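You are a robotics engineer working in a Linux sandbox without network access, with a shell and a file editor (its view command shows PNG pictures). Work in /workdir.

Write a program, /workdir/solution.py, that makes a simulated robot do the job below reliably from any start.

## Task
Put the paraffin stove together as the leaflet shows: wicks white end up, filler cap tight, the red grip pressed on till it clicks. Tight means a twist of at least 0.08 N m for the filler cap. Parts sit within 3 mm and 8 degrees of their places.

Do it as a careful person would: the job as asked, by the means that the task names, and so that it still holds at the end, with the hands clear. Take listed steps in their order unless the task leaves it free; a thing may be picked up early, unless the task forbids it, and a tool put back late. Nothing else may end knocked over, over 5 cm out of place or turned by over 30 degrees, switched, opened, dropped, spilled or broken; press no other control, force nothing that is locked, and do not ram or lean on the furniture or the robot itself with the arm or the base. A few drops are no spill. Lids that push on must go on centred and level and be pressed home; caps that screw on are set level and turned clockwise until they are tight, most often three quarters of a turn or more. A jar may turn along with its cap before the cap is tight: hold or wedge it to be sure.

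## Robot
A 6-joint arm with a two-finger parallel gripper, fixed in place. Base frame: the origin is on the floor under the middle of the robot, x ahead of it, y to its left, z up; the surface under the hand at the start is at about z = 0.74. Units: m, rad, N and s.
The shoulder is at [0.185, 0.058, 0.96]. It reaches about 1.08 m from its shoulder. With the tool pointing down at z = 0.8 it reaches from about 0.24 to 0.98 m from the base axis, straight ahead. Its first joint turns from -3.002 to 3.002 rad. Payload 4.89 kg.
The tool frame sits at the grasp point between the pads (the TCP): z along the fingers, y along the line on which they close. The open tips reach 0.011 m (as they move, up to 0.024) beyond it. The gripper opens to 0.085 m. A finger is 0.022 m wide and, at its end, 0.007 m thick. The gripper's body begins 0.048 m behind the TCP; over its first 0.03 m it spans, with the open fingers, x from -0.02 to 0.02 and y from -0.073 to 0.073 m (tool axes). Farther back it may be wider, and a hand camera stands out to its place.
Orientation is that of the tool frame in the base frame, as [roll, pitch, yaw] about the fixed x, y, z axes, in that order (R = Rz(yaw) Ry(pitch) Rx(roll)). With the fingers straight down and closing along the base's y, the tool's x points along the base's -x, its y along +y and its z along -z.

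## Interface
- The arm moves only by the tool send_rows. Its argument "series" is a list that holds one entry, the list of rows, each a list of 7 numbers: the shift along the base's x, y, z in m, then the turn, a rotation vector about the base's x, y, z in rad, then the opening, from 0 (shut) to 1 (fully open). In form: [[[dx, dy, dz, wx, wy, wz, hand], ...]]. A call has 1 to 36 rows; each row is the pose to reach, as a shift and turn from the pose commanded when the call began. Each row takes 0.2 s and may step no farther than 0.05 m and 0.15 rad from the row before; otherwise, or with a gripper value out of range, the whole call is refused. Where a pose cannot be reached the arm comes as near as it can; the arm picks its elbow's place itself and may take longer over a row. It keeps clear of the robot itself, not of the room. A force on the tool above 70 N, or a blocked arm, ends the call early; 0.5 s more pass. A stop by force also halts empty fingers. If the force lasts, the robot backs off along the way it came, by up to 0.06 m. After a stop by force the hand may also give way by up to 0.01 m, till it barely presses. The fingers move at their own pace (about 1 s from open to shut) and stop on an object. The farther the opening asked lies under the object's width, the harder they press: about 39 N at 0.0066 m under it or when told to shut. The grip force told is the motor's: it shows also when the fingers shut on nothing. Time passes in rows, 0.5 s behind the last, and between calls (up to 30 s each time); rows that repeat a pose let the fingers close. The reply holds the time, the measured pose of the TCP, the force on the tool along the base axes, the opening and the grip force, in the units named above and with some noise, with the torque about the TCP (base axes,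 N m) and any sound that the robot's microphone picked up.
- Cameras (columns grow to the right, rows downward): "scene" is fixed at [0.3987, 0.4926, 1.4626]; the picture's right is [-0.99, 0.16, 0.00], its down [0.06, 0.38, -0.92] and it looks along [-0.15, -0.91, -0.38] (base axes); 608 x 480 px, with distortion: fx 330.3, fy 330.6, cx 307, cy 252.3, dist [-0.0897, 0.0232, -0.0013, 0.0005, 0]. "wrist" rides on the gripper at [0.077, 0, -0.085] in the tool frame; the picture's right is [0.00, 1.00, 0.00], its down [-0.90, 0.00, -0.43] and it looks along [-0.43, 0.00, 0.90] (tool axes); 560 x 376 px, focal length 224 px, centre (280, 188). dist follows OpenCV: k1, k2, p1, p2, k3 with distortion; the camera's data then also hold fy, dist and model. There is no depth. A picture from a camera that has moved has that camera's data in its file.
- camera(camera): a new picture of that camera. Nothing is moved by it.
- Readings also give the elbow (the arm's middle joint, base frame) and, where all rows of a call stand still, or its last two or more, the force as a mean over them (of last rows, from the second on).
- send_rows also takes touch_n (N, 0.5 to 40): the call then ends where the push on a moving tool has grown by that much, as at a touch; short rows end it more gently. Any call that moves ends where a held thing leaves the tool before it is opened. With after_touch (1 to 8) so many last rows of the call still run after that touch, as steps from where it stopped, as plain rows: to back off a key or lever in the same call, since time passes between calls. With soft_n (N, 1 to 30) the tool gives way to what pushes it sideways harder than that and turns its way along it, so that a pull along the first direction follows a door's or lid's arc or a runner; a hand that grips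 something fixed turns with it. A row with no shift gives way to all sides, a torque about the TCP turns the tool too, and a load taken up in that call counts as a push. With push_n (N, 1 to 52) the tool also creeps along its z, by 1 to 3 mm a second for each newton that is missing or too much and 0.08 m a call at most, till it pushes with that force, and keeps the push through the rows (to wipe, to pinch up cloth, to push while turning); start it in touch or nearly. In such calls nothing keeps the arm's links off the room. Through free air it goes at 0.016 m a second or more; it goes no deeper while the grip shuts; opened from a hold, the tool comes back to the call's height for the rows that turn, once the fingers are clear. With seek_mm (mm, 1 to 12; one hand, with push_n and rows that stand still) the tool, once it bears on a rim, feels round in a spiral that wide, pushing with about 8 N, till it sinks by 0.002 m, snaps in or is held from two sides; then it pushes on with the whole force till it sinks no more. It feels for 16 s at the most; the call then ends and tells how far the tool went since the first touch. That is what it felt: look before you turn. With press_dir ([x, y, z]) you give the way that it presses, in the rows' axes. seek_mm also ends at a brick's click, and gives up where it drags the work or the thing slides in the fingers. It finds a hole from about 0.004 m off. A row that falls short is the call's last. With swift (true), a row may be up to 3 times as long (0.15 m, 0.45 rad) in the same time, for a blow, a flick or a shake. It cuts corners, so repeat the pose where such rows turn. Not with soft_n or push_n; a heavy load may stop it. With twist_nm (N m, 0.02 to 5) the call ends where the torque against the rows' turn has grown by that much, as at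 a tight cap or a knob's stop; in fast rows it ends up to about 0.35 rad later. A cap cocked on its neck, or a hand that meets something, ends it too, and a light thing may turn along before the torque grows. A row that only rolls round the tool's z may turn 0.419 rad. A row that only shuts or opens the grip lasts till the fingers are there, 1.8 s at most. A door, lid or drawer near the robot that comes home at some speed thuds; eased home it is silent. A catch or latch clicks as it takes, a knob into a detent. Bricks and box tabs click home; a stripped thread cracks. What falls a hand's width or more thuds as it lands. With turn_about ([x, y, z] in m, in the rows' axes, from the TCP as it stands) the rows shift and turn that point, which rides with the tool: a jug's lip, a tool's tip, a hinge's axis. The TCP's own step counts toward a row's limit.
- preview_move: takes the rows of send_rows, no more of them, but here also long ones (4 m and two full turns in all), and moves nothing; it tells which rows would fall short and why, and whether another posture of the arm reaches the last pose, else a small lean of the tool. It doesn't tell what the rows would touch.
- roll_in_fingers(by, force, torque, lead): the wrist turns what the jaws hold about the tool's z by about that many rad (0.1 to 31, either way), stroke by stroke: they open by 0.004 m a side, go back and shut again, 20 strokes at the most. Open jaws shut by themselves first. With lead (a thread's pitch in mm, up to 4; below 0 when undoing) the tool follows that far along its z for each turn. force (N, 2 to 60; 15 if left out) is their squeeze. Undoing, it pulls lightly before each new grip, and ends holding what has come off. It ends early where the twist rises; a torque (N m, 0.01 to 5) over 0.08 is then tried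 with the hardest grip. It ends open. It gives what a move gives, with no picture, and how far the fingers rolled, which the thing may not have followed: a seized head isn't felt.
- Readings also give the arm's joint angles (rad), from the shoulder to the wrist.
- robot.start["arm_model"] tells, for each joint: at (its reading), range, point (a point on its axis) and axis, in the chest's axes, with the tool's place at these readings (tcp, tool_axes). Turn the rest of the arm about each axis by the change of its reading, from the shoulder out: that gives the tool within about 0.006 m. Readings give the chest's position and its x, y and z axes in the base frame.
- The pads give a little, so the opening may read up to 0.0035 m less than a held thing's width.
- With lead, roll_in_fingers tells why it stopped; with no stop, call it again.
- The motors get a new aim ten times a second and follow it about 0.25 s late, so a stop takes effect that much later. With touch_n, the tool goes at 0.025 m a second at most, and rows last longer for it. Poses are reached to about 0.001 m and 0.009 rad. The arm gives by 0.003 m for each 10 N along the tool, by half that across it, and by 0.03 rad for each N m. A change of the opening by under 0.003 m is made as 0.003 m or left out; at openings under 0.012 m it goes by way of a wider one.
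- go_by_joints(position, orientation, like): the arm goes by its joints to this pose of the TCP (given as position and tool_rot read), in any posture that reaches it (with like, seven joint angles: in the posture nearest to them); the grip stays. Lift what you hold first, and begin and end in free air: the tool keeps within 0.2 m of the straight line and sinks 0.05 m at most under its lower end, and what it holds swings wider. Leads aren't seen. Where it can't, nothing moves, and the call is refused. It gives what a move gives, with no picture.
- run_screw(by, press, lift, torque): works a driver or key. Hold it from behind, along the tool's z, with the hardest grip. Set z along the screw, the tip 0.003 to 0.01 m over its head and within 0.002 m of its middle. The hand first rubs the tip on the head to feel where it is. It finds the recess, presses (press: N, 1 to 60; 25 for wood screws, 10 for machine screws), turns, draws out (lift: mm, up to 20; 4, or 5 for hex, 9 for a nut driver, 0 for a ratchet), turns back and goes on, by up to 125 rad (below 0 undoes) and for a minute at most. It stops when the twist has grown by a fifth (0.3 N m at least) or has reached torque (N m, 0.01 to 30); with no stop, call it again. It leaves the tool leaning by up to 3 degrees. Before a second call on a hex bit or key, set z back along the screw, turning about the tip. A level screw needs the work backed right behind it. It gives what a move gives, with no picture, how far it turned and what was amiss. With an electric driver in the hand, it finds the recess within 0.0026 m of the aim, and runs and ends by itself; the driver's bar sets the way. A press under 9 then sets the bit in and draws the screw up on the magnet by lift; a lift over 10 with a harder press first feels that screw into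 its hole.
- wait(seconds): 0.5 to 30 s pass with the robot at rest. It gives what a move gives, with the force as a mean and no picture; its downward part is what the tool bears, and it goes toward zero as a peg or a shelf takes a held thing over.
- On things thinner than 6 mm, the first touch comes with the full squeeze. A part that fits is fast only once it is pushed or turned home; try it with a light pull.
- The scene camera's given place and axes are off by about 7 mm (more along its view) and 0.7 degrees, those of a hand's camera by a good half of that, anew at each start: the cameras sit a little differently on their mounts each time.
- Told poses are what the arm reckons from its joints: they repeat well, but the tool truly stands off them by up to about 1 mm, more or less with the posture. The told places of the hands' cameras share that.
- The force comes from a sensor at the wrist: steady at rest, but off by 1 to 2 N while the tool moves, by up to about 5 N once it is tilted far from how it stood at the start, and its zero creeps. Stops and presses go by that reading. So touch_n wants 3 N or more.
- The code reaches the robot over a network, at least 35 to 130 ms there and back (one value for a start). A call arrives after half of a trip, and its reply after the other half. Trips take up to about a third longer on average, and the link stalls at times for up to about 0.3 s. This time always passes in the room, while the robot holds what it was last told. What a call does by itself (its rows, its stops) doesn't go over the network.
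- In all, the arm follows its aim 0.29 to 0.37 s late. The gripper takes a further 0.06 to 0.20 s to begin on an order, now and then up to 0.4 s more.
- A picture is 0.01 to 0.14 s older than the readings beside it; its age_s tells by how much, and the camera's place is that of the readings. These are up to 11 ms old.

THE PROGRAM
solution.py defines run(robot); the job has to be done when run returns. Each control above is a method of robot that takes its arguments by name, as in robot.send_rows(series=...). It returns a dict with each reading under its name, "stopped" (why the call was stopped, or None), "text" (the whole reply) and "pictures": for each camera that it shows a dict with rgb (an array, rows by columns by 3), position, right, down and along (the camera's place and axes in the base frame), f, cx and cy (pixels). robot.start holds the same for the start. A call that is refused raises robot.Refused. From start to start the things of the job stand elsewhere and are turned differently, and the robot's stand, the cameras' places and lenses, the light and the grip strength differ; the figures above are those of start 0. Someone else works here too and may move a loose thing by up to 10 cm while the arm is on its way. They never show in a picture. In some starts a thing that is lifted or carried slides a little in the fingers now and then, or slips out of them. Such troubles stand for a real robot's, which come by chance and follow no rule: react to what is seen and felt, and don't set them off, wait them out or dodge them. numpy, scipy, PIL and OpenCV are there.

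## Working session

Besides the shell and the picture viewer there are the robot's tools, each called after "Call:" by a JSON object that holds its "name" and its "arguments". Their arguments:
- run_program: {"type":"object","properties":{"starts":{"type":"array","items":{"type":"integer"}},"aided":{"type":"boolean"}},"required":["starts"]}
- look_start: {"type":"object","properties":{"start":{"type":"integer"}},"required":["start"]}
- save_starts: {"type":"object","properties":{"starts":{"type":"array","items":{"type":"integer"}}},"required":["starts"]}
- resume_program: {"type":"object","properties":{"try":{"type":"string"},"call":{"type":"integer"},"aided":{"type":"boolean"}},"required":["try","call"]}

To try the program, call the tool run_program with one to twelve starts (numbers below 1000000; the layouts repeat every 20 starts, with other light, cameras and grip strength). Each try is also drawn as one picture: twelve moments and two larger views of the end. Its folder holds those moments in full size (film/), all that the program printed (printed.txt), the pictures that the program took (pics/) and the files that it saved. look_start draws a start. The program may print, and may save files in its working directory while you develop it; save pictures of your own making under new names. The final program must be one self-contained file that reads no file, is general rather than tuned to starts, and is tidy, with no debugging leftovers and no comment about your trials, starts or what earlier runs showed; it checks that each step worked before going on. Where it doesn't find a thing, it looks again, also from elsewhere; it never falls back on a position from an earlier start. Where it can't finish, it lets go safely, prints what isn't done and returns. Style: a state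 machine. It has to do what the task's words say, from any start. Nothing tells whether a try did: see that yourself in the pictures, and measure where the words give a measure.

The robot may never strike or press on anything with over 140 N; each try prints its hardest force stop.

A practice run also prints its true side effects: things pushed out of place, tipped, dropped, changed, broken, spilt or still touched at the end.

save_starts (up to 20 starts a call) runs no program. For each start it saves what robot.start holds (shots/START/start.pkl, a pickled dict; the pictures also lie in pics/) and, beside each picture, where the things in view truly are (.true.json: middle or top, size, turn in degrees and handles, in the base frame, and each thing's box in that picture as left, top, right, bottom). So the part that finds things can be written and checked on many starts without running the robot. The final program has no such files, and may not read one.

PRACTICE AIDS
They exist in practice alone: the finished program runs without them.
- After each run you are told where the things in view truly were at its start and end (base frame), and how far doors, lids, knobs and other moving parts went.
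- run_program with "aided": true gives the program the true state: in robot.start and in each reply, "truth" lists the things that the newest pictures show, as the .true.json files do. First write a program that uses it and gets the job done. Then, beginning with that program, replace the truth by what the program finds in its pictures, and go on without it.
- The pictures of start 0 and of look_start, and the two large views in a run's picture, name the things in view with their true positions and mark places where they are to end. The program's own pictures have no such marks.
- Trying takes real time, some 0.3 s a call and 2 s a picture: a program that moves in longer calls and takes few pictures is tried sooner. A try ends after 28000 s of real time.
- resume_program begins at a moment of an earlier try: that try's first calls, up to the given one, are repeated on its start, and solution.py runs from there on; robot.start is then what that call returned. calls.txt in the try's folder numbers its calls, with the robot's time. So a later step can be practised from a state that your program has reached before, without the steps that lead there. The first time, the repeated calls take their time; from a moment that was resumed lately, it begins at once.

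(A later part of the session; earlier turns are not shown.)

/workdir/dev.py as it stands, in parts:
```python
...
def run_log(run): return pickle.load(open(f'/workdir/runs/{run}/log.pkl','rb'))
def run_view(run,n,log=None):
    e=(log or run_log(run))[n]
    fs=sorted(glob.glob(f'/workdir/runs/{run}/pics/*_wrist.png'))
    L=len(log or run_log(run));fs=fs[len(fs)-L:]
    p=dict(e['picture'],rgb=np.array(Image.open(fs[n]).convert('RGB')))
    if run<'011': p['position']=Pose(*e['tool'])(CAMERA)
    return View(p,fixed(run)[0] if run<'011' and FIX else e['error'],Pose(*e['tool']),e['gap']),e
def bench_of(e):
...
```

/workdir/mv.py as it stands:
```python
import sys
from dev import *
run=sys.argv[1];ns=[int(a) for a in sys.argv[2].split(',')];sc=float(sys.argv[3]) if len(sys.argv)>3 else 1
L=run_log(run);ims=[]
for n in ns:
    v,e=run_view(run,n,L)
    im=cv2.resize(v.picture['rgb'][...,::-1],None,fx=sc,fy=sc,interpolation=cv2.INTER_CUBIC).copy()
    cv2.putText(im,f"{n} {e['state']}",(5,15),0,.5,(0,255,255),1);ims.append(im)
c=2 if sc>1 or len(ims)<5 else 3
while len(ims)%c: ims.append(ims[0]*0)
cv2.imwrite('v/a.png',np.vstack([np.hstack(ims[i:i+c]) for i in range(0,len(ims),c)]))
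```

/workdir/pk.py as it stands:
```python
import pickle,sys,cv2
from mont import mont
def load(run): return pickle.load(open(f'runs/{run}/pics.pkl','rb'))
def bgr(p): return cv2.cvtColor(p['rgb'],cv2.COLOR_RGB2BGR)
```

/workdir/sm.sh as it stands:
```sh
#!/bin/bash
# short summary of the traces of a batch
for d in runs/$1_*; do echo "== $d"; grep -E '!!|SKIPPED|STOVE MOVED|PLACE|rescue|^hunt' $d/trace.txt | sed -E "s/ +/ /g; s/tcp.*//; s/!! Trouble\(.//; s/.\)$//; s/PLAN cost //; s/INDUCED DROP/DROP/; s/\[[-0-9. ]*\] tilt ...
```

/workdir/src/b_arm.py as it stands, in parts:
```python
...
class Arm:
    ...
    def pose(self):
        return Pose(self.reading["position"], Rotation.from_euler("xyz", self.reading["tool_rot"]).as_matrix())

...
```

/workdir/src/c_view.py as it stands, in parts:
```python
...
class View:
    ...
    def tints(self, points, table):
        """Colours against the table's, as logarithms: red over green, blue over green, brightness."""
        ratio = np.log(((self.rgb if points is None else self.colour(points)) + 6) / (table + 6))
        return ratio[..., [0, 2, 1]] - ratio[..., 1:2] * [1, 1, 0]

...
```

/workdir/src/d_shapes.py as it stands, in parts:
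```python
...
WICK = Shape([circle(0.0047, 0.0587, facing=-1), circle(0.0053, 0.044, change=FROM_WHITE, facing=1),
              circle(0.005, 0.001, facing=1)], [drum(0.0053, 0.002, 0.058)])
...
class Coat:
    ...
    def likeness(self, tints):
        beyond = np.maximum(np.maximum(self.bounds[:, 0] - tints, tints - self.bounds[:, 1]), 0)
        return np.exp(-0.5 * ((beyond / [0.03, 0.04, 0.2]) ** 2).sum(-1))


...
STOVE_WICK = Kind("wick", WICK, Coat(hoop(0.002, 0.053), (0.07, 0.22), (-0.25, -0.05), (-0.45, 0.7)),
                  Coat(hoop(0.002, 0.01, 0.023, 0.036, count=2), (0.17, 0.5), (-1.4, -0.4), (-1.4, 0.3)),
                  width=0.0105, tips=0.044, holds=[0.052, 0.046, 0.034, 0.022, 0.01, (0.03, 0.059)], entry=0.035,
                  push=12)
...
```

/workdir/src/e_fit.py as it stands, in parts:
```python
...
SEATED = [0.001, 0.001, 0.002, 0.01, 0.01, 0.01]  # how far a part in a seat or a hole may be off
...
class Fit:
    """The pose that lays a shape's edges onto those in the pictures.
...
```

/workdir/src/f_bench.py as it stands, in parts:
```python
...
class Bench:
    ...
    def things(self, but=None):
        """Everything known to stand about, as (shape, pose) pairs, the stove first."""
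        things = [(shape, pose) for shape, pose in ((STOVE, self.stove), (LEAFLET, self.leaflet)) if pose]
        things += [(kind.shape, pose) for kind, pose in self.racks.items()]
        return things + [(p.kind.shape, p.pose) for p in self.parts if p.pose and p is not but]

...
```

Call:
{"name": "run_program", "arguments": {"starts": [56,57,58,59,60,61,62,63,64,65,66,67], "aided": true}}

```text
start 56: the program ran to its end; ended at 2759 s after 901 calls; force stops 0; side effects: none; picture: runs/013_start56/film.png
truly, at the start (base frame, m): stove wick middle [0.747, -0.146, 0.77], turned -135.0 degrees; stove wick middle [0.726, -0.168, 0.77], turned -135.0 degrees; stove wick middle [0.705, -0.189, 0.77], turned -135.0 degrees; stove wick middle [0.684, -0.21, 0.77], turned -135.0 degrees; stove wick middle [0.723, -0.122, 0.77], turned -135.0 degrees; stove wick middle [0.702, -0.144, 0.77], turned -135.0 degrees; stove wick middle [0.681, -0.165, 0.77], turned -135.0 degrees; stove wick middle [0.66, -0.186, 0.77], turned -135.0 degrees; small pierced sleeve middle [0.454, -0.546, 0.777], turned -133.0 degrees; large pierced sleeve middle [0.316, -0.775, 0.78], turned -136.0 degrees; heat shield middle [0.527, -0.74, 0.789], turned -47.0 degrees; flame spreader middle [0.383, -0.632, 0.753], turned -142.0 degrees; stove post middle [0.851, -0.088, 0.816], turned -135.0 degrees; stove post middle [0.877, -0.113, 0.816], turned -135.0 degrees; stove post middle [0.902, -0.139, 0.816], turned -135.0 degrees; pot ring middle [0.875, -0.326, 0.75], turned 148.0 degrees
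truly, at the end (base frame, m): stove wick middle [0.642, -0.4, 0.824], turned 166.0 degrees; stove wick middle [0.33, -0.516, 0.745], turned 28.0 degrees; small pierced sleeve middle [0.625, -0.442, 0.867], turned -119.0 degrees; large pierced sleeve middle [0.625, -0.442, 0.87], turned -138.0 degrees; heat shield middle [0.626, -0.442, 0.879], turned 126.0 degrees; flame spreader middle [0.626, -0.443, 0.911], turned -94.0 degrees; stove post middle [0.71, -0.246, 0.748], turned -120.0 degrees; stove post middle [0.651, -0.343, 0.871], turned 135.0 degrees; pot ring middle [0.615, -0.445, 0.943], turned 106.0 degrees; lever grip middle [0.529, -0.348, 0.82], turned 109.0 degrees; stove tank middle [0.61, -0.44, 0.788], turned -134.0 degrees
lift: the filler cap has left the fingers
take: the hand met something on the way to the red grip
carry: INDUCED DROP
carry: INDUCED DROP
carry: INDUCED DROP
set_aside: stopped in row 4: the held thing left the tool; the commanded pose is now the measured one
carry: INDUCED DROP
carry: INDUCED DROP
carry: INDUCED DROP
the post is nowhere to be seen
The stove is put together.

start 57: the program did not end by itself; ended at 762 s after 222 calls; force stops 0; side effects: none; picture: runs/013_start57/film.png
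truly, at the start (base frame, m): stove wick middle [0.606, -0.217, 0.77], turned -135.0 degrees; stove wick middle [0.585, -0.238, 0.77], turned -135.0 degrees; stove wick middle [0.564, -0.26, 0.77], turned -135.0 degrees; stove wick middle [0.542, -0.281, 0.77], turned -135.0 degrees; stove wick middle [0.582, -0.193, 0.77], turned -135.0 degrees; stove wick middle [0.561, -0.214, 0.77], turned -135.0 degrees; stove wick middle [0.54, -0.235, 0.77], turned -135.0 degrees; stove wick middle [0.518, -0.257, 0.77], turned -135.0 degrees; small pierced sleeve middle [0.27, -0.587, 0.777], turned -147.0 degrees; large pierced sleeve middle [0.241, -0.929, 0.78], turned -11.0 degrees; heat shield middle [0.386, -0.777, 0.789], turned -123.0 degrees; flame spreader middle [0.146, -0.671, 0.753], turned -144.0 degrees; stove post middle [0.71, -0.158, 0.816], turned -135.0 degrees; stove post middle [0.735, -0.184, 0.816], turned -135.0 degrees; stove post middle [0.761, -0.209, 0.816], turned -135.0 degrees; pot ring middle [0.739, -0.39, 0.75], turned 132.0 degrees
truly, at the end (base frame, m): stove wick middle [0.606, -0.217, 0.77], turned -135.0 degrees; stove wick middle [0.585, -0.238, 0.77], turned -135.0 degrees; stove wick middle [0.564, -0.26, 0.77], turned -135.0 degrees; stove wick middle [0.542, -0.281, 0.77], turned -135.0 degrees; stove wick middle [0.582, -0.193, 0.77], turned -135.0 degrees; stove wick middle [0.561, -0.214, 0.77], turned -135.0 degrees; stove wick middle [0.54, -0.235, 0.77], turned -135.0 degrees; stove wick middle [0.518, -0.257, 0.77], turned -135.0 degrees; small pierced sleeve middle [0.29, -0.583, 0.777], turned -169.0 degrees; large pierced sleeve middle [0.241, -0.929, 0.78], turned -11.0 degrees; heat shield middle [0.386,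 -0.777, 0.789], turned -123.0 degrees; flame spreader middle [0.146, -0.671, 0.753], turned -144.0 degrees; stove post middle [0.71, -0.158, 0.816], turned -135.0 degrees; stove post middle [0.735, -0.184, 0.816], turned -135.0 degrees; stove post middle [0.761, -0.209, 0.816], turned -135.0 degrees; pot ring middle [0.739, -0.39, 0.75], turned 132.0 degrees
carry: INDUCED DROP
take: the fingers shut to 0.0259 m, which is not the red grip
take: the fingers shut to 0.0265 m, which is not the red grip
take: the fingers met something on the way to the red grip
take: the fingers shut to 0.0265 m, which is not the red grip

start 58: the program ran to its end; ended at 2597 s after 825 calls; force stops 0; side effects: none; picture: runs/013_start58/film.png
truly, at the start (base frame, m): stove wick middle [0.747, -0.217, 0.77], turned -135.0 degrees; stove wick middle [0.726, -0.238, 0.77], turned -135.0 degrees; stove wick middle [0.705, -0.26, 0.77], turned -135.0 degrees; stove wick middle [0.684, -0.281, 0.77], turned -135.0 degrees; stove wick middle [0.723, -0.193, 0.77], turned -135.0 degrees; stove wick middle [0.702, -0.214, 0.77], turned -135.0 degrees; stove wick middle [0.681, -0.236, 0.77], turned -135.0 degrees; stove wick middle [0.66, -0.257, 0.77], turned -135.0 degrees; small pierced sleeve middle [0.498, -0.665, 0.777], turned -32.0 degrees; large pierced sleeve middle [0.218, -0.775, 0.78], turned -165.0 degrees; heat shield middle [0.469, -0.872, 0.789], turned 123.0 degrees; flame spreader middle [0.364, -0.699, 0.753], turned 96.0 degrees; stove post middle [0.851, -0.159, 0.816], turned -135.0 degrees; stove post middle [0.877, -0.184, 0.816], turned -135.0 degrees; stove post middle [0.902, -0.209, 0.816], turned -135.0 degrees; pot ring middle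 [0.91, -0.424, 0.75], turned 143.0 degrees
truly, at the end (base frame, m): stove wick middle [0.643, -0.472, 0.824], turned 150.0 degrees; small pierced sleeve middle [0.625, -0.513, 0.867], turned -18.0 degrees; large pierced sleeve middle [0.626, -0.513, 0.87], turned -135.0 degrees; heat shield middle [0.613, -0.505, 0.882], turned -172.0 degrees; flame spreader middle [0.625, -0.512, 0.911], turned 139.0 degrees; stove post middle [0.568, -0.48, 0.885], turned -147.0 degrees; stove post middle [0.652, -0.413, 0.871], turned 135.0 degrees; pot ring middle [0.613, -0.516, 0.95], turned 104.0 degrees; filler cap middle [0.59, -0.645, 0.805], turned -71.0 degrees; lever grip middle [0.53, -0.417, 0.82], turned -6.0 degrees; stove tank middle [0.61, -0.51, 0.788], turned -135.0 degrees
carry: INDUCED DROP
carry: INDUCED DROP
the wick is nowhere to be seen
carry: INDUCED DROP
carry: INDUCED DROP
carry: INDUCED DROP
approach: there is no way to get at the post
the post is nowhere to be seen
carry: INDUCED DROP
approach: there is no way to get at the pot ring
approach: there is no way to get at the pot ring
approach: there is no way to get at the pot ring
approach: there is no way to get at the pot ring
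approach: there is no way to get at the pot ring
The stove is put together.

start 59: the program ran to its end; ended at 1907 s after 609 calls; force stops 0; side effects: none; picture: runs/013_start59/film.png
truly, at the start (base frame, m): stove wick middle [0.641, -0.253, 0.77], turned -135.0 degrees; stove wick middle [0.62, -0.274, 0.77], turned -135.0 degrees; stove wick middle [0.599, -0.295, 0.77], turned -135.0 degrees; stove wick middle [0.578, -0.316, 0.77], turned -135.0 degrees; stove wick middle [0.617, -0.229, 0.77], turned -135.0 degrees; stove wick middle [0.596, -0.25, 0.77], turned -135.0 degrees; stove wick middle [0.575, -0.271, 0.77], turned -135.0 degrees; stove wick middle [0.554, -0.292, 0.77], turned -135.0 degrees; small pierced sleeve middle [0.379, -0.686, 0.777], turned -45.0 degrees; large pierced sleeve middle [0.17, -0.813, 0.78], turned 127.0 degrees; heat shield middle [0.407, -0.892, 0.789], turned 132.0 degrees; flame spreader middle [0.272, -0.653, 0.753], turned -153.0 degrees; stove post middle [0.745, -0.194, 0.816], turned -135.0 degrees; stove post middle [0.771, -0.219, 0.816], turned -135.0 degrees; stove post middle [0.796, -0.245, 0.816], turned -135.0 degrees; pot ring middle [0.727, -0.405, 0.75], turned -133.0 degrees
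truly, at the end (base frame, m): stove wick middle [0.62, -0.273, 0.77], turned -131.0 degrees; stove wick middle [0.478, -0.531, 0.824], turned 165.0 degrees; stove wick middle [0.503, -0.506, 0.824], turned -165.0 degrees; stove wick middle [0.537, -0.507, 0.824], turned 146.0 degrees; small pierced sleeve middle [0.52, -0.549, 0.867], turned -32.0 degrees; large pierced sleeve middle [0.52, -0.548, 0.87], turned 157.0 degrees; heat shield middle [0.52, -0.548, 0.879], turned -168.0 degrees; flame spreader middle [0.52, -0.549, 0.911], turned 147.0 degrees; stove post middle [0.42, -0.574, 0.871], turned -122.0 degrees; stove post middle [0.546, -0.449, 0.871], turned 133.0 degrees; stove post middle [0.592, -0.621, 0.871], turned -165.0 degrees; pot ring middle [0.526, -0.556, 0.945], turned -135.0 degrees; filler cap middle [0.484, -0.681, 0.805], turned -20.0 degrees; lever grip middle [0.424, -0.453, 0.82], turned -83.0 degrees; stove tank middle [0.504, -0.545, 0.788], turned -135.0 degrees
carry: INDUCED DROP
take: the hand met something on the way to the red grip
carry: INDUCED DROP
the wick is nowhere to be seen
carry: stopped in row 11: the held thing left the tool; the commanded pose is now the measured one
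lift: the wick has left the fingers
carry: INDUCED DROP
carry: INDUCED DROP
carry: INDUCED DROP
The stove is put together.

start 60: the program did not end by itself; ended at 537 s after 171 calls; force stops 0; side effects: none; picture: runs/013_start60/film.png
truly, at the start (base frame, m): stove wick middle [0.641, -0.182, 0.77], turned -135.0 degrees; stove wick middle [0.62, -0.203, 0.77], turned -135.0 degrees; stove wick middle [0.599, -0.224, 0.77], turned -135.0 degrees; stove wick middle [0.578, -0.245, 0.77], turned -135.0 degrees; stove wick middle [0.617, -0.158, 0.77], turned -135.0 degrees; stove wick middle [0.596, -0.179, 0.77], turned -135.0 degrees; stove wick middle [0.575, -0.2, 0.77], turned -135.0 degrees; stove wick middle [0.554, -0.221, 0.77], turned -135.0 degrees; small pierced sleeve middle [0.319, -0.607, 0.777], turned -149.0 degrees; large pierced sleeve middle [0.229, -0.849, 0.78], turned -41.0 degrees; heat shield middle [0.425, -0.765, 0.789], turned -137.0 degrees; flame spreader middle [0.149, -0.75, 0.753], turned 137.0 degrees; stove post middle [0.745, -0.123, 0.816], turned -135.0 degrees; stove post middle [0.771, -0.148, 0.816], turned -135.0 degrees; stove post middle [0.796, -0.174, 0.816], turned -135.0 degrees; pot ring middle [0.762, -0.353, 0.75], turned -124.0 degrees
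truly, at the end (base frame, m): stove wick middle [0.641, -0.182, 0.77], turned -135.0 degrees; stove wick middle [0.62, -0.203, 0.77], turned -135.0 degrees; stove wick middle [0.478, -0.494, 0.825], turned 165.0 degrees; stove wick middle [0.478, -0.46, 0.824], turned 165.0 degrees; stove wick middle [0.617, -0.158, 0.77], turned -135.0 degrees; stove wick middle [0.596, -0.179, 0.77], turned -135.0 degrees; stove wick middle [0.575, -0.2, 0.77], turned -135.0 degrees; stove wick middle [0.554, -0.221, 0.77], turned -135.0 degrees; small pierced sleeve middle [0.319, -0.607, 0.777], turned -149.0 degrees; large pierced sleeve middle [0.229, -0.849, 0.78], turned -41.0 degrees; heat shield middle [0.425, -0.765, 0.789], turned -137.0 degrees; flame spreader middle [0.149, -0.75, 0.753], turned 137.0 degrees; stove post middle [0.745, -0.123, 0.816], turned -135.0 degrees; stove post middle [0.771, -0.148, 0.816], turned -135.0 degrees; stove post middle [0.796, -0.174, 0.816], turned -135.0 degrees; pot ring middle [0.762, -0.353, 0.75], turned -124.0 degrees
carry: INDUCED DROP
the wick is not where it was
the wick is not where it was

start 61: the program ran to its end; ended at 1791 s after 591 calls; force stops 0; side effects: none; picture: runs/013_start61/film.png
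truly, at the start (base frame, m): stove wick middle [0.606, -0.217, 0.77], turned -135.0 degrees; stove wick middle [0.585, -0.238, 0.77], turned -135.0 degrees; stove wick middle [0.564, -0.26, 0.77], turned -135.0 degrees; stove wick middle [0.542, -0.281, 0.77], turned -135.0 degrees; stove wick middle [0.582, -0.193, 0.77], turned -135.0 degrees; stove wick middle [0.561, -0.214, 0.77], turned -135.0 degrees; stove wick middle [0.54, -0.235, 0.77], turned -135.0 degrees; stove wick middle [0.518, -0.257, 0.77], turned -135.0 degrees; small pierced sleeve middle [0.306, -0.639, 0.777], turned -137.0 degrees; large pierced sleeve middle [0.235, -0.88, 0.78], turned 33.0 degrees; heat shield middle [0.387, -0.769, 0.789], turned -140.0 degrees; flame spreader middle [0.181, -0.713, 0.753], turned 12.0 degrees; stove post middle [0.71, -0.158, 0.816], turned -135.0 degrees; stove post middle [0.735, -0.184, 0.816], turned -135.0 degrees; stove post middle [0.761, -0.209, 0.816], turned -135.0 degrees; pot ring middle [0.68, -0.346, 0.75], turned 138.0 degrees
truly, at the end (base frame, m): stove wick middle [0.501, -0.554, 0.824], turned -165.0 degrees; stove wick middle [0.443, -0.496, 0.824], turned 165.0 degrees; stove wick middle [0.502, -0.471, 0.824], turned 150.0 degrees; stove wick middle [0.526, -0.53, 0.824], turned 150.0 degrees; small pierced sleeve middle [0.485, -0.512, 0.867], turned -106.0 degrees; large pierced sleeve middle [0.485, -0.513, 0.87], turned 65.0 degrees; heat shield middle [0.484, -0.513, 0.879], turned -127.0 degrees; flame spreader middle [0.485, -0.513, 0.911], turned 51.0 degrees; stove post middle [0.385, -0.539, 0.871], turned -104.0 degrees; stove post middle [0.511, -0.413, 0.871], turned -5.0 degrees; stove post middle [0.557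, -0.586, 0.871], turned -165.0 degrees; pot ring middle [0.474, -0.516, 0.945], turned 105.0 degrees; filler cap middle [0.449, -0.645, 0.805], turned 40.0 degrees; lever grip middle [0.389, -0.417, 0.82], turned 27.0 degrees; stove tank middle [0.469, -0.51, 0.788], turned -135.0 degrees
carry: INDUCED DROP
carry: INDUCED DROP
carry: INDUCED DROP
carry: stopped in row 5: the held thing left the tool; the commanded pose is now the measured one
carry: stopped in row 6: the held thing left the tool; the commanded pose is now the measured one
carry: INDUCED DROP
carry: INDUCED DROP
carry: INDUCED DROP
The stove is put together.

start 62: the program did not end by itself; ended at 403 s after 139 calls; force stops 0; side effects: ps knob on the floor; picture: runs/013_start62/film.png
truly, at the start (base frame, m): stove wick middle [0.677, -0.147, 0.77], turned -135.0 degrees; stove wick middle [0.655, -0.168, 0.77], turned -135.0 degrees; stove wick middle [0.634, -0.189, 0.77], turned -135.0 degrees; stove wick middle [0.613, -0.21, 0.77], turned -135.0 degrees; stove wick middle [0.653, -0.122, 0.77], turned -135.0 degrees; stove wick middle [0.631, -0.144, 0.77], turned -135.0 degrees; stove wick middle [0.61, -0.165, 0.77], turned -135.0 degrees; stove wick middle [0.589, -0.186, 0.77], turned -135.0 degrees; small pierced sleeve middle [0.34, -0.528, 0.777], turned -132.0 degrees; large pierced sleeve middle [0.182, -0.78, 0.78], turned 96.0 degrees; heat shield middle [0.46, -0.743, 0.789], turned -132.0 degrees; flame spreader middle [0.314, -0.656, 0.753], turned 123.0 degrees; stove post middle [0.781, -0.088, 0.816], turned -135.0 degrees; stove post middle [0.806, -0.113, 0.816], turned -135.0 degrees; stove post middle [0.832, -0.139, 0.816], turned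 -135.0 degrees; pot ring middle [0.811, -0.344, 0.75], turned -130.0 degrees
truly, at the end (base frame, m): stove wick middle [0.677, -0.147, 0.77], turned -135.0 degrees; stove wick middle [0.655, -0.168, 0.77], turned -135.0 degrees; stove wick middle [0.634, -0.189, 0.77], turned -135.0 degrees; stove wick middle [0.514, -0.425, 0.825], turned 165.0 degrees; stove wick middle [0.653, -0.122, 0.77], turned -135.0 degrees; stove wick middle [0.631, -0.144, 0.77], turned -135.0 degrees; stove wick middle [0.61, -0.165, 0.77], turned -135.0 degrees; stove wick middle [0.589, -0.186, 0.77], turned -135.0 degrees; small pierced sleeve middle [0.34, -0.528, 0.777], turned -132.0 degrees; large pierced sleeve middle [0.182, -0.78, 0.78], turned 96.0 degrees; heat shield middle [0.46, -0.743, 0.789], turned -132.0 degrees; flame spreader middle [0.314, -0.656, 0.753], turned 123.0 degrees; stove post middle [0.781, -0.088, 0.816], turned -135.0 degrees; stove post middle [0.806, -0.113, 0.816], turned -135.0 degrees; stove post middle [0.832, -0.139, 0.816], turned -135.0 degrees; pot ring middle [0.811, -0.344, 0.75], turned -130.0 degrees
carry: INDUCED DROP
the red grip is nowhere to be seen
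the wick is not where it was
the wick is not where it was

start 63: the program ran to its end; ended at 1367 s after 538 calls; force stops 0; side effects: none; picture: runs/013_start63/film.png
truly, at the start (base frame, m): stove wick middle [0.747, -0.076, 0.77], turned -135.0 degrees; stove wick middle [0.726, -0.097, 0.77], turned -135.0 degrees; stove wick middle [0.705, -0.118, 0.77], turned -135.0 degrees; stove wick middle [0.684, -0.139, 0.77], turned -135.0 degrees; stove wick middle [0.723, -0.052, 0.77], turned -135.0 degrees; stove wick middle [0.702, -0.073, 0.77], turned -135.0 degrees; stove wick middle [0.681, -0.094, 0.77], turned -135.0 degrees; stove wick middle [0.66, -0.115, 0.77], turned -135.0 degrees; small pierced sleeve middle [0.411, -0.475, 0.777], turned -126.0 degrees; large pierced sleeve middle [0.29, -0.73, 0.78], turned -100.0 degrees; heat shield middle [0.484, -0.611, 0.789], turned 47.0 degrees; flame spreader middle [0.289, -0.503, 0.753], turned 46.0 degrees; stove post middle [0.851, -0.017, 0.816], turned -135.0 degrees; stove post middle [0.877, -0.043, 0.816], turned -135.0 degrees; stove post middle [0.902, -0.068, 0.816], turned -135.0 degrees; pot ring middle [0.874, -0.233, 0.75], turned -142.0 degrees
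truly, at the end (base frame, m): stove wick middle [0.643, -0.33, 0.824], turned 165.0 degrees; small pierced sleeve middle [0.626, -0.371, 0.867], turned -96.0 degrees; large pierced sleeve middle [0.626, -0.37, 0.87], turned -56.0 degrees; heat shield middle [0.626, -0.372, 0.879], turned 100.0 degrees; flame spreader middle [0.626, -0.371, 0.911], turned 64.0 degrees; stove post middle [0.526, -0.398, 0.871], turned 146.0 degrees; stove post middle [0.653, -0.272, 0.871], turned 135.0 degrees; pot ring middle [0.633, -0.379, 0.945], turned -135.0 degrees; filler cap middle [0.591, -0.503, 0.805], turned -37.0 degrees; lever grip middle [0.53, -0.276, 0.82], turned -131.0 degrees; stove tank middle [0.61, -0.368, 0.788], turned -135.0 degrees
carry: INDUCED DROP
carry: INDUCED DROP
carry: INDUCED DROP
carry: INDUCED DROP
carry: INDUCED DROP
carry: INDUCED DROP
The stove is put together.

start 64: the program ran to its end; ended at 1528 s after 593 calls; force stops 0; side effects: none; picture: runs/013_start64/film.png
truly, at the start (base frame, m): stove wick middle [0.677, -0.076, 0.77], turned -135.0 degrees; stove wick middle [0.655, -0.097, 0.77], turned -135.0 degrees; stove wick middle [0.634, -0.118, 0.77], turned -135.0 degrees; stove wick middle [0.613, -0.139, 0.77], turned -135.0 degrees; stove wick middle [0.653, -0.052, 0.77], turned -135.0 degrees; stove wick middle [0.631, -0.073, 0.77], turned -135.0 degrees; stove wick middle [0.61, -0.094, 0.77], turned -135.0 degrees; stove wick middle [0.589, -0.115, 0.77], turned -135.0 degrees; small pierced sleeve middle [0.375, -0.482, 0.777], turned -142.0 degrees; large pierced sleeve middle [0.316, -0.738, 0.78], turned -139.0 degrees; heat shield middle [0.462, -0.635, 0.789], turned -134.0 degrees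; flame spreader middle [0.238, -0.456, 0.753], turned -77.0 degrees; stove post middle [0.781, -0.017, 0.816], turned -135.0 degrees; stove post middle [0.806, -0.042, 0.816], turned -135.0 degrees; stove post middle [0.832, -0.068, 0.816], turned -135.0 degrees; pot ring middle [0.84, -0.28, 0.75], turned -135.0 degrees
truly, at the end (base frame, m): stove wick middle [0.572, -0.33, 0.824], turned 165.0 degrees; small pierced sleeve middle [0.555, -0.372, 0.867], turned -112.0 degrees; large pierced sleeve middle [0.555, -0.372, 0.87], turned -94.0 degrees; heat shield middle [0.555, -0.372, 0.879], turned -119.0 degrees; flame spreader middle [0.555, -0.371, 0.911], turned -42.0 degrees; stove post middle [0.455, -0.398, 0.871], turned -180.0 degrees; stove post middle [0.581, -0.272, 0.871], turned 131.0 degrees; stove post middle [0.627, -0.445, 0.871], turned -165.0 degrees; pot ring middle [0.562, -0.379, 0.945], turned -135.0 degrees; filler cap middle [0.519, -0.504, 0.805], turned 100.0 degrees; lever grip middle [0.459, -0.276, 0.82], turned 2.0 degrees; stove tank middle [0.539, -0.369, 0.788], turned -135.0 degrees
carry: INDUCED DROP
carry: INDUCED DROP
carry: INDUCED DROP
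carry: INDUCED DROP
the large sleeve is not where it was
carry: INDUCED DROP
carry: INDUCED DROP
The stove is put together.

start 65: the program did not end by itself; ended at 1184 s after 437 calls; force stops 0; side effects: none; picture: runs/013_start65/film.png
truly, at the start (base frame, m): stove wick middle [0.712, -0.323, 0.77], turned -135.0 degrees; stove wick middle [0.691, -0.345, 0.77], turned -135.0 degrees; stove wick middle [0.67, -0.366, 0.77], turned -135.0 degrees; stove wick middle [0.648, -0.387, 0.77], turned -135.0 degrees; stove wick middle [0.688, -0.299, 0.77], turned -135.0 degrees; stove wick middle [0.667, -0.32, 0.77], turned -135.0 degrees; stove wick middle [0.646, -0.342, 0.77], turned -135.0 degrees; stove wick middle [0.624, -0.363, 0.77], turned -135.0 degrees; small pierced sleeve middle [0.414, -0.739, 0.777], turned -157.0 degrees; large pierced sleeve middle [0.318, -0.969, 0.78], turned 114.0 degrees; heat shield middle [0.488, -0.883, 0.789], turned -137.0 degrees; flame spreader middle [0.247, -0.825, 0.753], turned 125.0 degrees; stove post middle [0.816, -0.265, 0.816], turned -135.0 degrees; stove post middle [0.841, -0.29, 0.816], turned -135.0 degrees; stove post middle [0.867, -0.316, 0.816], turned -135.0 degrees; pot ring middle [0.836, -0.499, 0.75], turned -149.0 degrees
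truly, at the end (base frame, m): small pierced sleeve middle [0.591, -0.619, 0.867], turned -143.0 degrees; large pierced sleeve middle [0.591, -0.619, 0.87], turned 144.0 degrees; heat shield middle [0.591, -0.62, 0.879], turned -77.0 degrees; flame spreader middle [0.591, -0.619, 0.911], turned 4.0 degrees; stove post middle [0.816, -0.264, 0.816], turned -151.0 degrees; stove post middle [0.617, -0.519, 0.871], turned 135.0 degrees; stove post middle [0.663, -0.692, 0.871], turned -150.0 degrees; pot ring middle [0.836, -0.499, 0.75], turned -149.0 degrees; filler cap middle [0.554, -0.751, 0.805], turned -145.0 degrees; lever grip middle [0.495, -0.523, 0.82], turned 139.0 degrees
carry: INDUCED DROP
carry: stopped in row 4: the held thing left the tool; the commanded pose is now the measured one
carry: INDUCED DROP
carry: INDUCED DROP
carry: INDUCED DROP
carry: INDUCED DROP

start 66: the program ran to its end; ended at 3138 s after 936 calls; force stops 0; side effects: none; picture: runs/013_start66/film.png
truly, at the start (base frame, m): stove wick middle [0.797, -0.168, 0.77], turned -135.0 degrees; stove wick middle [0.776, -0.189, 0.77], turned -135.0 degrees; stove wick middle [0.754, -0.21, 0.77], turned -135.0 degrees; stove wick middle [0.794, -0.122, 0.77], turned -135.0 degrees; stove wick middle [0.773, -0.144, 0.77], turned -135.0 degrees; stove wick middle [0.752, -0.165, 0.77], turned -135.0 degrees; stove wick middle [0.73, -0.186, 0.77], turned -135.0 degrees; small pierced sleeve middle [0.495, -0.527, 0.777], turned 40.0 degrees; large pierced sleeve middle [0.352, -0.781, 0.78], turned 46.0 degrees; heat shield middle [0.588, -0.692, 0.789], turned -138.0 degrees; flame spreader middle [0.352, -0.608, 0.753], turned 144.0 degrees; stove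 post middle [0.922, -0.088, 0.816], turned -135.0 degrees; stove post middle [0.947, -0.113, 0.816], turned -135.0 degrees; stove post middle [0.973, -0.139, 0.816], turned -135.0 degrees; pot ring middle [0.89, -0.265, 0.75], turned -128.0 degrees; filler cap middle [0.444, -0.454, 0.748], turned -20.0 degrees
truly, at the end (base frame, m): stove wick middle [0.714, -0.484, 0.824], turned -150.0 degrees; stove wick middle [0.713, -0.401, 0.824], turned 179.0 degrees; small pierced sleeve middle [0.697, -0.442, 0.867], turned 55.0 degrees; large pierced sleeve middle [0.697, -0.443, 0.87], turned -124.0 degrees; heat shield middle [0.696, -0.443, 0.879], turned -120.0 degrees; flame spreader middle [0.697, -0.442, 0.911], turned 174.0 degrees; stove post middle [0.597, -0.469, 0.871], turned -120.0 degrees; stove post middle [0.723, -0.343, 0.871], turned 135.0 degrees; stove post middle [0.498, -0.781, 0.748], turned -154.0 degrees; pot ring middle [0.704, -0.45, 0.943], turned -135.0 degrees; filler cap middle [0.498, -0.414, 0.748], turned -103.0 degrees; lever grip middle [0.601, -0.347, 0.82], turned -19.0 degrees; stove tank middle [0.681, -0.439, 0.788], turned -135.0 degrees; stove leaflet middle [0.866, -0.701, 0.873], turned -135.0 degrees
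carry: INDUCED DROP
carry: INDUCED DROP
carry: INDUCED DROP
carry: INDUCED DROP
carry: INDUCED DROP
carry: INDUCED DROP
lift: the post has left the fingers
the post is nowhere to be seen
The stove is put together.

start 67: the program ran to its end; ended at 2046 s after 675 calls; force stops 0; side effects: ps leg0 on the floor; picture: runs/013_start67/film.png
truly, at the start (base frame, m): stove wick middle [0.677, -0.217, 0.77], turned -135.0 degrees; stove wick middle [0.655, -0.238, 0.77], turned -135.0 degrees; stove wick middle [0.634, -0.26, 0.77], turned -135.0 degrees; stove wick middle [0.613, -0.281, 0.77], turned -135.0 degrees; stove wick middle [0.653, -0.193, 0.77], turned -135.0 degrees; stove wick middle [0.631, -0.214, 0.77], turned -135.0 degrees; stove wick middle [0.61, -0.236, 0.77], turned -135.0 degrees; stove wick middle [0.589, -0.257, 0.77], turned -135.0 degrees; small pierced sleeve middle [0.402, -0.685, 0.777], turned -125.0 degrees; large pierced sleeve middle [0.176, -0.778, 0.78], turned -41.0 degrees; heat shield middle [0.464, -0.898, 0.789], turned -155.0 degrees; flame spreader middle [0.24, -0.651, 0.753], turned -141.0 degrees; stove post middle [0.781, -0.159, 0.816], turned -135.0 degrees; stove post middle [0.806, -0.184, 0.816], turned -135.0 degrees; stove post middle [0.832, -0.209, 0.816], turned -135.0 degrees; pot ring middle [0.773, -0.351, 0.75], turned -130.0 degrees
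truly, at the end (base frame, m): stove wick middle [0.572, -0.471, 0.824], turned 150.0 degrees; small pierced sleeve middle [0.555, -0.513, 0.867], turned -108.0 degrees; large pierced sleeve middle [0.554, -0.513, 0.87], turned -11.0 degrees; heat shield middle [0.556, -0.513, 0.879], turned -99.0 degrees; flame spreader middle [0.555, -0.513, 0.911], turned -111.0 degrees; stove post middle [0.266, -0.163, 0.008], turned -91.0 degrees; stove post middle [0.582, -0.414, 0.871], turned 140.0 degrees; pot ring middle [0.562, -0.521, 0.943], turned -135.0 degrees; filler cap middle [0.52, -0.645, 0.805], turned -87.0 degrees; lever grip middle [0.459, -0.418, 0.82], turned -100.0 degrees; stove tank middle [0.54, -0.51, 0.788], turned -135.0 degrees
carry: INDUCED DROP
carry: INDUCED DROP
carry: INDUCED DROP
the wick is nowhere to be seen
carry: INDUCED DROP
carry: INDUCED DROP
carry: INDUCED DROP
the post is nowhere to be seen
The stove is put together.
```

```bash
cd /workdir; for s in 57 60 62 65; do echo "== $s"; ls runs/013_start$s | tr '\n' ' '; tail -n 3 runs/013_start$s/printed.txt | cut -c1-300; tail -n 5 runs/013_start$s/trace.txt | cut -c1-160; tail -n 2 runs/013_start$s/calls.txt | cut -c1-200; done; free -m; dmesg 2>/dev/null | tail -5; cat /sys/fs/cgroup/memory.events /sys/fs/cgroup/memory.max 2>/dev/null
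```

```text
== 57
calls.txt film film.png log.pkl pics printed.txt solution.py trace.txt take: the fingers shut to 0.0265 m, which is not the red grip
take: the fingers met something on the way to the red grip
take: the fingers shut to 0.0265 m, which is not the red grip
   pic 79
      t761.8 [306.5 -492.4 813.4] F [-0.9, 1.5, 0.1] gap 0.0 
   pic 80
     fit ASSEMBLY sup 0.81 453 [0.5 -0.1 0.0 0.0 0.0 0.1] 
     fit ASSEMBLY sup 0.81 453 [0.5 -0.1 0.0 0.0 0.0 0.2] 
221 761.8 s send_rows
222 762.1 s camera
== 60
calls.txt film film.png log.pkl pics printed.txt solution.py trace.txt carry: INDUCED DROP
the wick is not where it was
the wick is not where it was
   pic 56
      t536.9 [557.5 -116.0 842.3] F [-0.6, 0.1, 0.4] gap 0.0 
   pic 57
     fit ASSEMBLY sup 0.66 85 [0.0 -0.1 0.0 0.0 0.0 -0.0] 
     fit ASSEMBLY sup 0.67 85 [0.1 -0.1 0.0 0.0 0.0 0.5] 
170 536.9 s send_rows
171 537.0 s camera
== 62
calls.txt film film.png log.pkl pics printed.txt solution.py trace.txt the red grip is nowhere to be seen
the wick is not where it was
the wick is not where it was
      t401.3 [549.9 -104.7 1008.9] F [0.2, 0.1, 0.5] gap 0.0 
      t403.2 [527.4 -82.5 1008.6] F [-0.2, 0.2, 0.3] gap 0.0 
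   pic 48
     fit ASSEMBLY sup 0.68 2275 [-0.2 -0.0 0.0 0.0 0.0 -0.5] 
     fit ASSEMBLY sup 0.68 2275 [-0.2 -0.1 0.0 0.0 0.0 -1.8] 
138 403.2 s send_rows
139 403.2 s camera
== 65
calls.txt film film.png log.pkl pics printed.txt solution.py trace.txt carry: INDUCED DROP
carry: INDUCED DROP
carry: INDUCED DROP
      t1181.3 [704.4 -197.3 1086.7] F [1.0, -0.1, 0.0] gap 0.0 
      t1183.4 [691.6 -179.7 1087.0] F [0.6, 0.2, 0.1] gap 0.0 
   pic 118
     fit ASSEMBLY sup 0.77 1612 [0.1 -0.3 0.0 0.0 0.0 -0.8] 
     fit ASSEMBLY sup 0.77 1613 [0.1 -0.3 0.0 0.0 0.0 -2.6] 
436 1183.4 s send_rows
437 1183.8 s camera
               total        used        free      shared  buff/cache   available
Mem:            3984         349        3599          13         262        3635
Swap:              0           0           0
```

```bash
cd /workdir && ./sm.sh 013
```

```text
== runs/013_start56
2x PLACE t 0 slant 0|the filler cap has left the fingers|hunt filler cap#0|6x PLACE t 0 slant 0|SKIPPED|4.6 rescue direct slant 30 lean 30 |the hand met something on the way to the red grip|STOVE MOVED [-0.4 -0.1 0.0] 2.355|4.9 rescue direct slant 30 lean 30 |DROP|hunt red grip#1|4.6 rescue direct slant 10 lean 10 |DROP|hunt wick#3|STOVE MOVED [-1.3 -0.7 0.0] 0.010|DROP|hunt wick#6|19.2 rescue aside slant 1 lean 90 |PLACE t 90 slant 0|18.6 rescue aside slant 1 lean 90 |PLACE t 90 slant 0|18.6 rescue aside slant 1 lean 90 |PLACE t 90 slant 0|18.6 rescue aside slant 1 lean 90 |PLACE t 90 slant 0|18.6 rescue aside slant 0 lean 90 |PLACE t 90 slant 0|STOVE MOVED [2.2 -0.0 0.0] 0.002|18.6 rescue aside slant 1 lean 90 |PLACE t 90 slant 0|REALSLIP|hunt wick#6|18.6 rescue aside slant 1 lean 90 |PLACE t 90 slant 0|18.6 rescue aside slant 1 lean 90 |PLACE t 90 slant 0|SKIPPED|DROP|hunt small sleeve#10|DROP|hunt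 heat shield#13|4.5 rescue direct slant 49 lean 50 |DROP|hunt post#16|STOVE MOVED [-1.7 0.8 0.0] -0.001|4x hunt post#16|SKIPPED|
== runs/013_start57
DROP|hunt red grip#1|28.8 rescue aside slant 17 lean 110 |the fingers shut to 0.0259 m, which is not the red grip|hunt red grip#1|31.4 rescue aside slant 15 lean 90 |the fingers shut to 0.0265 m, which is not the red grip|hunt red grip#1|33.5 rescue aside slant 31 lean 130 |the fingers met something on the way to the red grip|40.4 rescue aside slant 16 lean 100 |the fingers shut to 0.0265 m, which is not the red grip|4x hunt red grip#1|
== runs/013_start58
DROP|hunt red grip#1|4.4 rescue direct slant 43 lean 50 |DROP|5x hunt wick#5|SKIPPED|DROP|hunt wick#6|DROP|hunt flame spreader#11|STOVE MOVED [-0.8 0.0 0.0] -0.008|22.9 rescue aside slant 41 lean 110 |PLACE t 60 slant 50|DROP|4x hunt post#16|there is no way to get at the post|5x hunt post#16|SKIPPED|DROP|hunt pot ring#17|5x there is no way to get at the pot ring|1.0 rescue direct slant 9 lean 0 |
== runs/013_start59
DROP|hunt red grip#1|the hand met something on the way to the red grip|3.1 rescue direct slant 10 lean 10 |DROP|5x hunt wick#4|SKIPPED|REALSLIP|hunt wick#7|6.2 rescue direct slant 29 lean 60 |the wick has left the fingers|hunt wick#8|DROP|hunt small sleeve#10|DROP|hunt flame spreader#11|DROP|hunt post#16|
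== runs/013_start60
DROP|hunt filler cap#0|2x hunt wick#4|
== runs/013_start61
DROP|hunt filler cap#0|DROP|hunt wick#3|5.5 rescue direct slant 29 lean 60 |DROP|hunt wick#7|REALSLIP|hunt flame spreader#11|STOVE MOVED [-0.6 -0.8 0.0] -0.004|REALSLIP|hunt flame spreader#11|DROP|hunt large sleeve#12|STOVE MOVED [4.8 6.1 0.0] 0.032|STOVE MOVED [-4.3 -5.4 0.0] -0.029|DROP|hunt heat shield#13|DROP|2x hunt post#15|4.8 rescue direct slant 51 lean 60 |
== runs/013_start62
DROP|5x hunt red grip#1|SKIPPED|hunt wick#3|
== runs/013_start63
DROP|hunt filler cap#0|17.2 rescue aside slant 10 lean 40 |PLACE t 0 slant 40|DROP|hunt wick#3|DROP|hunt wick#6|18.8 rescue aside slant 1 lean 90 |PLACE t 90 slant 0|4.7 rescue direct slant 41 lean 50 |DROP|hunt flame spreader#11|DROP|hunt heat shield#13|1.9 rescue direct slant 23 lean 20 |DROP|hunt post#16|5.9 rescue direct slant 41 lean 50 |
== runs/013_start64
DROP|hunt filler cap#0|28.9 rescue aside slant 11 lean 170 |PLACE t 180 slant 10|23.4 rescue aside slant 42 lean 140 |PLACE t 90 slant 50|17.2 rescue aside slant 51 lean 40 |PLACE t 0 slant 40|23.1 rescue aside slant 48 lean 130 |PLACE t 90 slant 40|17.2 rescue aside slant 51 lean 40 |PLACE t 0 slant 40|DROP|hunt wick#4|18.5 rescue aside slant 1 lean 90 |PLACE t 90 slant 0|5.1 rescue direct slant 41 lean 50 |DROP|hunt wick#6|DROP|hunt flame spreader#11|DROP|hunt post#16|4.8 rescue direct slant 39 lean 50 |DROP|hunt pot ring#17|1.2 rescue direct slant 17 lean 0 |
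== runs/013_start65
DROP|hunt red grip#1|REALSLIP|hunt wick#4|DROP|hunt wick#7|DROP|hunt wick#9|DROP|hunt flame spreader#11|DROP|hunt post#16|
== runs/013_start66
DROP|hunt filler cap#0|23.3 rescue aside slant 43 lean 140 |PLACE t 90 slant 50|17.4 rescue aside slant 52 lean 40 |PLACE t 0 slant 40|23.3 rescue aside slant 43 lean 140 |PLACE t 90 slant 50|17.4 rescue aside slant 52 lean 40 |PLACE t 0 slant 40|23.3 rescue aside slant 42 lean 140 |PLACE t 90 slant 50|17.4 rescue aside slant 52 lean 40 |PLACE t 0 slant 40|23.3 rescue aside slant 42 lean 140 |PLACE t 90 slant 50|17.4 rescue aside slant 52 lean 40 |PLACE t 0 slant 40|SKIPPED|DROP|hunt wick#6|DROP|hunt wick#8|DROP|hunt large sleeve#12|DROP|hunt heat shield#13|DROP|hunt post#14|18.8 rescue aside slant 1 lean 90 |PLACE t 90 slant 0|hunt post#14|18.4 rescue aside slant 1 lean 90 |PLACE t 90 slant 0|3x hunt post#14|18.5 rescue aside slant 1 lean 90 |PLACE t 90 slant 0|4x hunt post#14|18.4 rescue aside slant 1 lean 90 |the post has left the fingers|hunt post#14|18.4 rescue aside slant 1 lean 90 |PLACE t 90 slant 0|18.6 rescue aside slant 1 lean 90 |PLACE t 90 slant 0|STOVE MOVED [0.3 -0.1 0.0] 0.003|5x hunt post#14|SKIPPED|
== runs/013_start67
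DROP|hunt red grip#1|DROP|hunt wick#2|DROP|5x hunt wick#5|SKIPPED|DROP|hunt small sleeve#10|DROP|3x hunt heat shield#13|DROP|5x hunt post#16|SKIPPED|
```

```bash
cd /workdir && sed -n 1,22p runs/013_start56/trace.txt | grep -v "  t[0-9]" | cut -c1-150; grep -n "STOVE MOVED" -B8 runs/013_start56/trace.txt | head -12 | cut -c1-150; for s in 60 62; do echo == $s; grep -A9 "^approach wick" runs/013_start$s/trace.txt | grep -E "fit WICK|colour|pic" | tr -s ' ' | tr '\n' ' ' | cut -c1-900; echo; done; python3 mv.py 013_start56 0,1,2,3,4,5
```

```text
find_stove 
   pic 0
     search stove ('sup 0.72', '[616.4 -439.7 745.5]', '-0')
calibrate 
   pic 1
   pic 2
   pic 3
   pic 4
   pic 5
     camera sup 0.70 [1.0 2.3 8.5 -10.0 8.7 -3.1]
survey 
     search wick rack ('sup 0.86', '[704.5 -165.1 739.7]', '45')
     search post rack ('sup 0.84', '[878.8 -111.4 739.7]', '136')
357-     fit ASSEMBLY sup 0.20 699 [2.4 -0.3 0.0 0.0 0.0 26.0] 
358-     fit ASSEMBLY sup 0.22 609 [-1.2 1.2 0.0 0.0 0.0 -12.2] 
359-     fit ASSEMBLY sup 0.81 928 [-2.4 -2.1 0.0 0.0 0.0 -44.0] 
360-     fit ASSEMBLY sup 0.26 814 [-4.1 0.3 0.0 0.0 0.0 -17.3] 
361-     fit ASSEMBLY sup 0.14 963 [-1.8 -0.9 0.0 0.0 0.0 -2.8] 
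362-     fit ASSEMBLY sup 0.58 812 [1.6 -2.1 0.0 0.0 0.0 -7.4] 
363-     fit ASSEMBLY sup 0.23 962 [1.0 -1.4 0.0 0.0 0.0 23.3] 
364-     fit ASSEMBLY sup 0.18 891 [-4.7 -3.7 0.0 0.0 0.0 -10.3] 
365:     STOVE MOVED [-0.4 -0.1 0.0] 2.355
--
525-   pic 84
526-      t768.1 [635.5 -106.1 842.2] F [-0.3, -0.8, 0.5] gap 0.0 
== 60
 pic 22  fit WICK sup 0.94 32 [0.1 0.1 0.0 0.0 0.0 0.0]   colour 0.27  pic 23  pic 27  fit WICK sup 0.84 32 [0.2 -0.1 0.0 0.0 0.0 0.0]   colour 0.47  pic 31  fit WICK sup 0.91 32 [-0.2 0.1 0.0 0.0 0.0 0.0]   colour 0.34  pic 35  fit WICK sup 0.78 32 [0.2 0.2 0.0 0.0 0.0 0.0]   colour 0.27  pic 36 

== 62
 pic 30  fit WICK sup 0.78 32 [0.4 -0.3 0.0 0.0 0.0 0.0]   colour 0.55  pic 34  fit WICK sup 0.97 32 [0.1 -0.1 0.0 0.0 0.0 0.0]   colour 0.08  pic 35  pic 39  fit WICK sup 0.88 32 [-0.1 -0.1 0.0 0.0 0.0 0.0]   colour 0.24  pic 40 
```

View /workdir/v/a.png

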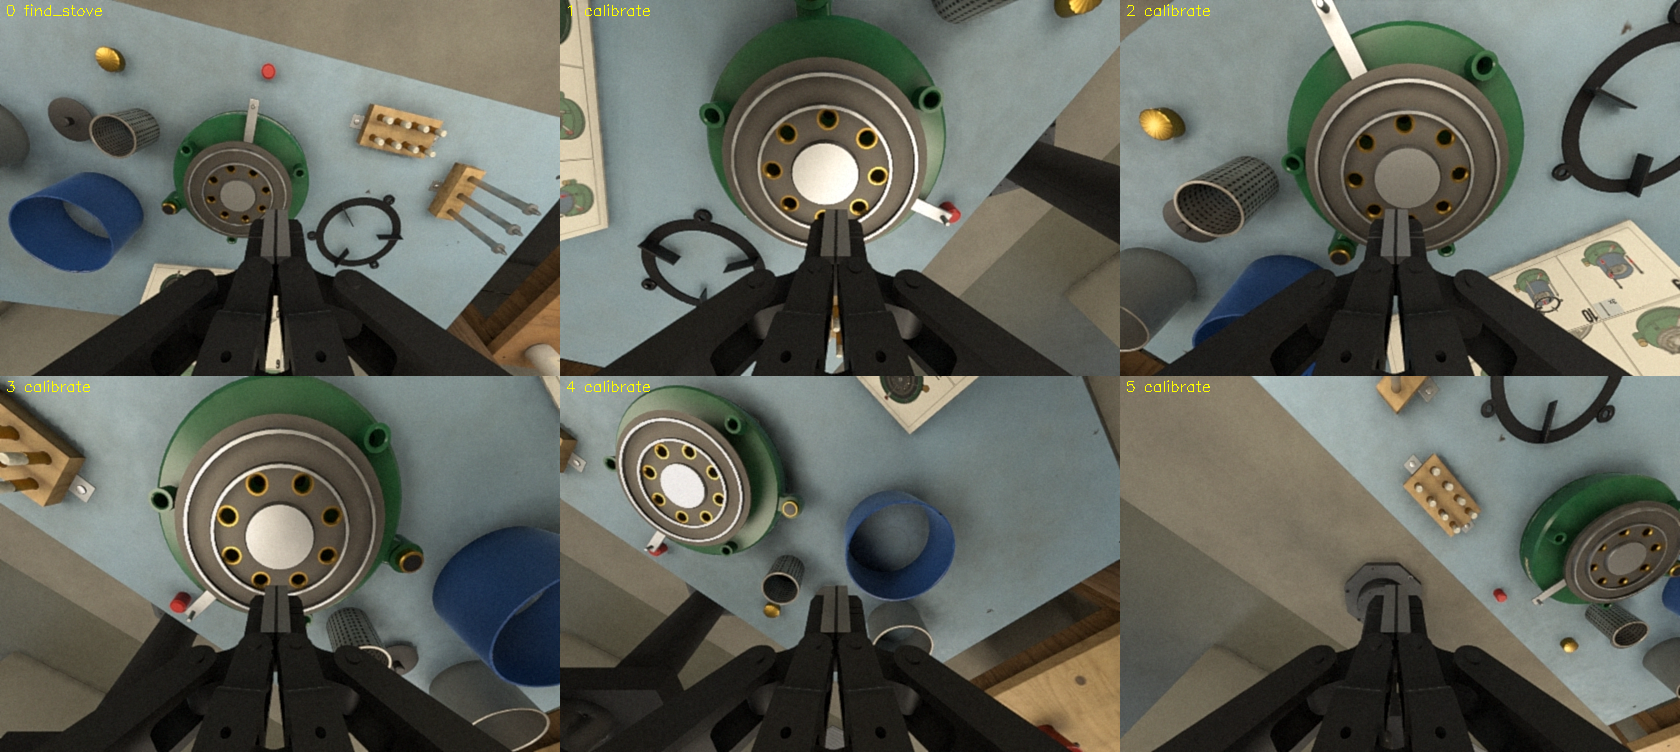

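```bash
cd /workdir && cat > t39.py <<'E'
from dev import *
import re
for d in sorted(glob.glob('runs/013*')):
    run=d[5:];L=run_log(run);out=[]
    for e in L:
        if e['state'] in('approach','check') and 2<=e['part']<10 and len(out)<5:
            v,_=run_view(run,e['n'],L);b=bench_of(e);p=b.parts[e['part']]
            if p.pose.tilt>.1: continue
            O=b.things(p);f=Fit(WICK,p.pose,[v],SEATED,O);K=STOVE_WICK
            t=v.tints(f.pose(K.coat.points),e['table'])
            out.append('%s %s %.1f/%.1f'%(e['state'][0],np.median(t,0).round(2),K.coat.likeness(t).mean(),K.coats[1].likeness(v.tints(f.pose(K.coats[1].points),e['table'])).mean()))
    print(run[-2:],L[8]['table'].round(),*out[:4])
E
python3 t39.py; python3 mv.py 013_start62 30,34,39,33 1
```

```text
56 [144. 156. 152.] a [ 0.14 -0.17 -0.13] 1.0/0.8 c [ 0.14 -0.15  0.07] 1.0/0.3 a [ 0.15 -0.16 -0.14] 1.0/0.7 a [ 0.13 -0.16 -0.1 ] 1.0/0.6
57 [125. 143. 143.]
58 [177. 192. 181.] a [ 0.17 -0.19 -0.33] 1.0/0.5 c [ 0.17 -0.17  0.03] 1.0/0.3 a [ 0.17 -0.2  -0.4 ] 1.0/0.4 c [ 0.17 -0.17 -0.09] 1.0/0.2
59 [138. 150. 150.] a [ 0.15 -0.17 -0.11] 1.0/0.7 c [ 0.16 -0.16  0.03] 1.0/0.2 a [ 0.16 -0.17 -0.09] 1.0/0.5 c [ 0.16 -0.16 -0.01] 1.0/0.3
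60 [152. 165. 160.] a [ 0.14 -0.16 -0.75] 0.4/0.5 a [ 0.15 -0.15 -0.64] 0.6/0.7 c [ 0.17 -0.2  -0.27] 1.0/0.0 a [ 0.15 -0.17 -0.64] 0.6/0.4
61 [119. 139. 139.] a [ 0.15 -0.16 -0.06] 1.0/0.7 c [ 0.16 -0.16 -0.02] 1.0/0.0 a [ 0.15 -0.16 -0.03] 1.0/0.6 c [ 0.16 -0.17  0.2 ] 1.0/0.2
62 [138. 156. 162.] a [ 0.16 -0.18 -0.62] 0.7/0.7 c [ 0.16 -0.18 -0.19] 1.0/0.1 a [ 0.15 -0.18 -0.84] 0.1/0.4 a [ 0.16 -0.18 -0.72] 0.4/0.4
63 [140. 152. 147.] a [ 0.13 -0.15 -0.36] 1.0/0.7 c [ 0.14 -0.15 -0.18] 1.0/0.0 a [ 0.14 -0.16 -0.34] 1.0/0.7 a [ 0.14 -0.15 -0.03] 1.0/0.8
64 [137. 152. 148.] a [ 0.17 -0.18 -0.2 ] 1.0/0.6 c [ 0.17 -0.18  0.07] 1.0/0.2 a [ 0.17 -0.19 -0.2 ] 1.0/0.4 c [ 0.17 -0.18  0.04] 1.0/0.2
65 [157. 179. 184.] a [ 0.14 -0.15 -0.33] 1.0/0.8 c [ 0.15 -0.16 -0.15] 1.0/0.0 a [ 0.14 -0.15 -0.41] 1.0/0.5 c [ 0.15 -0.17 -0.18] 1.0/0.3
66 [178. 197. 206.] a [ 0.11 -0.09 -0.59] 0.8/0.0 c [ 0.29 -0.74 -0.98] 0.0/0.5 a [ 0.36 -0.76 -1.17] 0.0/0.3 c [ 0.29 -0.79 -0.92] 0.0/0.7
67 [152. 169. 178.] a [ 0.17 -0.16 -0.45] 1.0/0.6 a [ 0.16 -0.16 -0.1 ] 1.0/0.8 c [ 0.17 -0.17 -0.03] 1.0/0.0 a [ 0.17 -0.18 -0.48] 1.0/0.4
```

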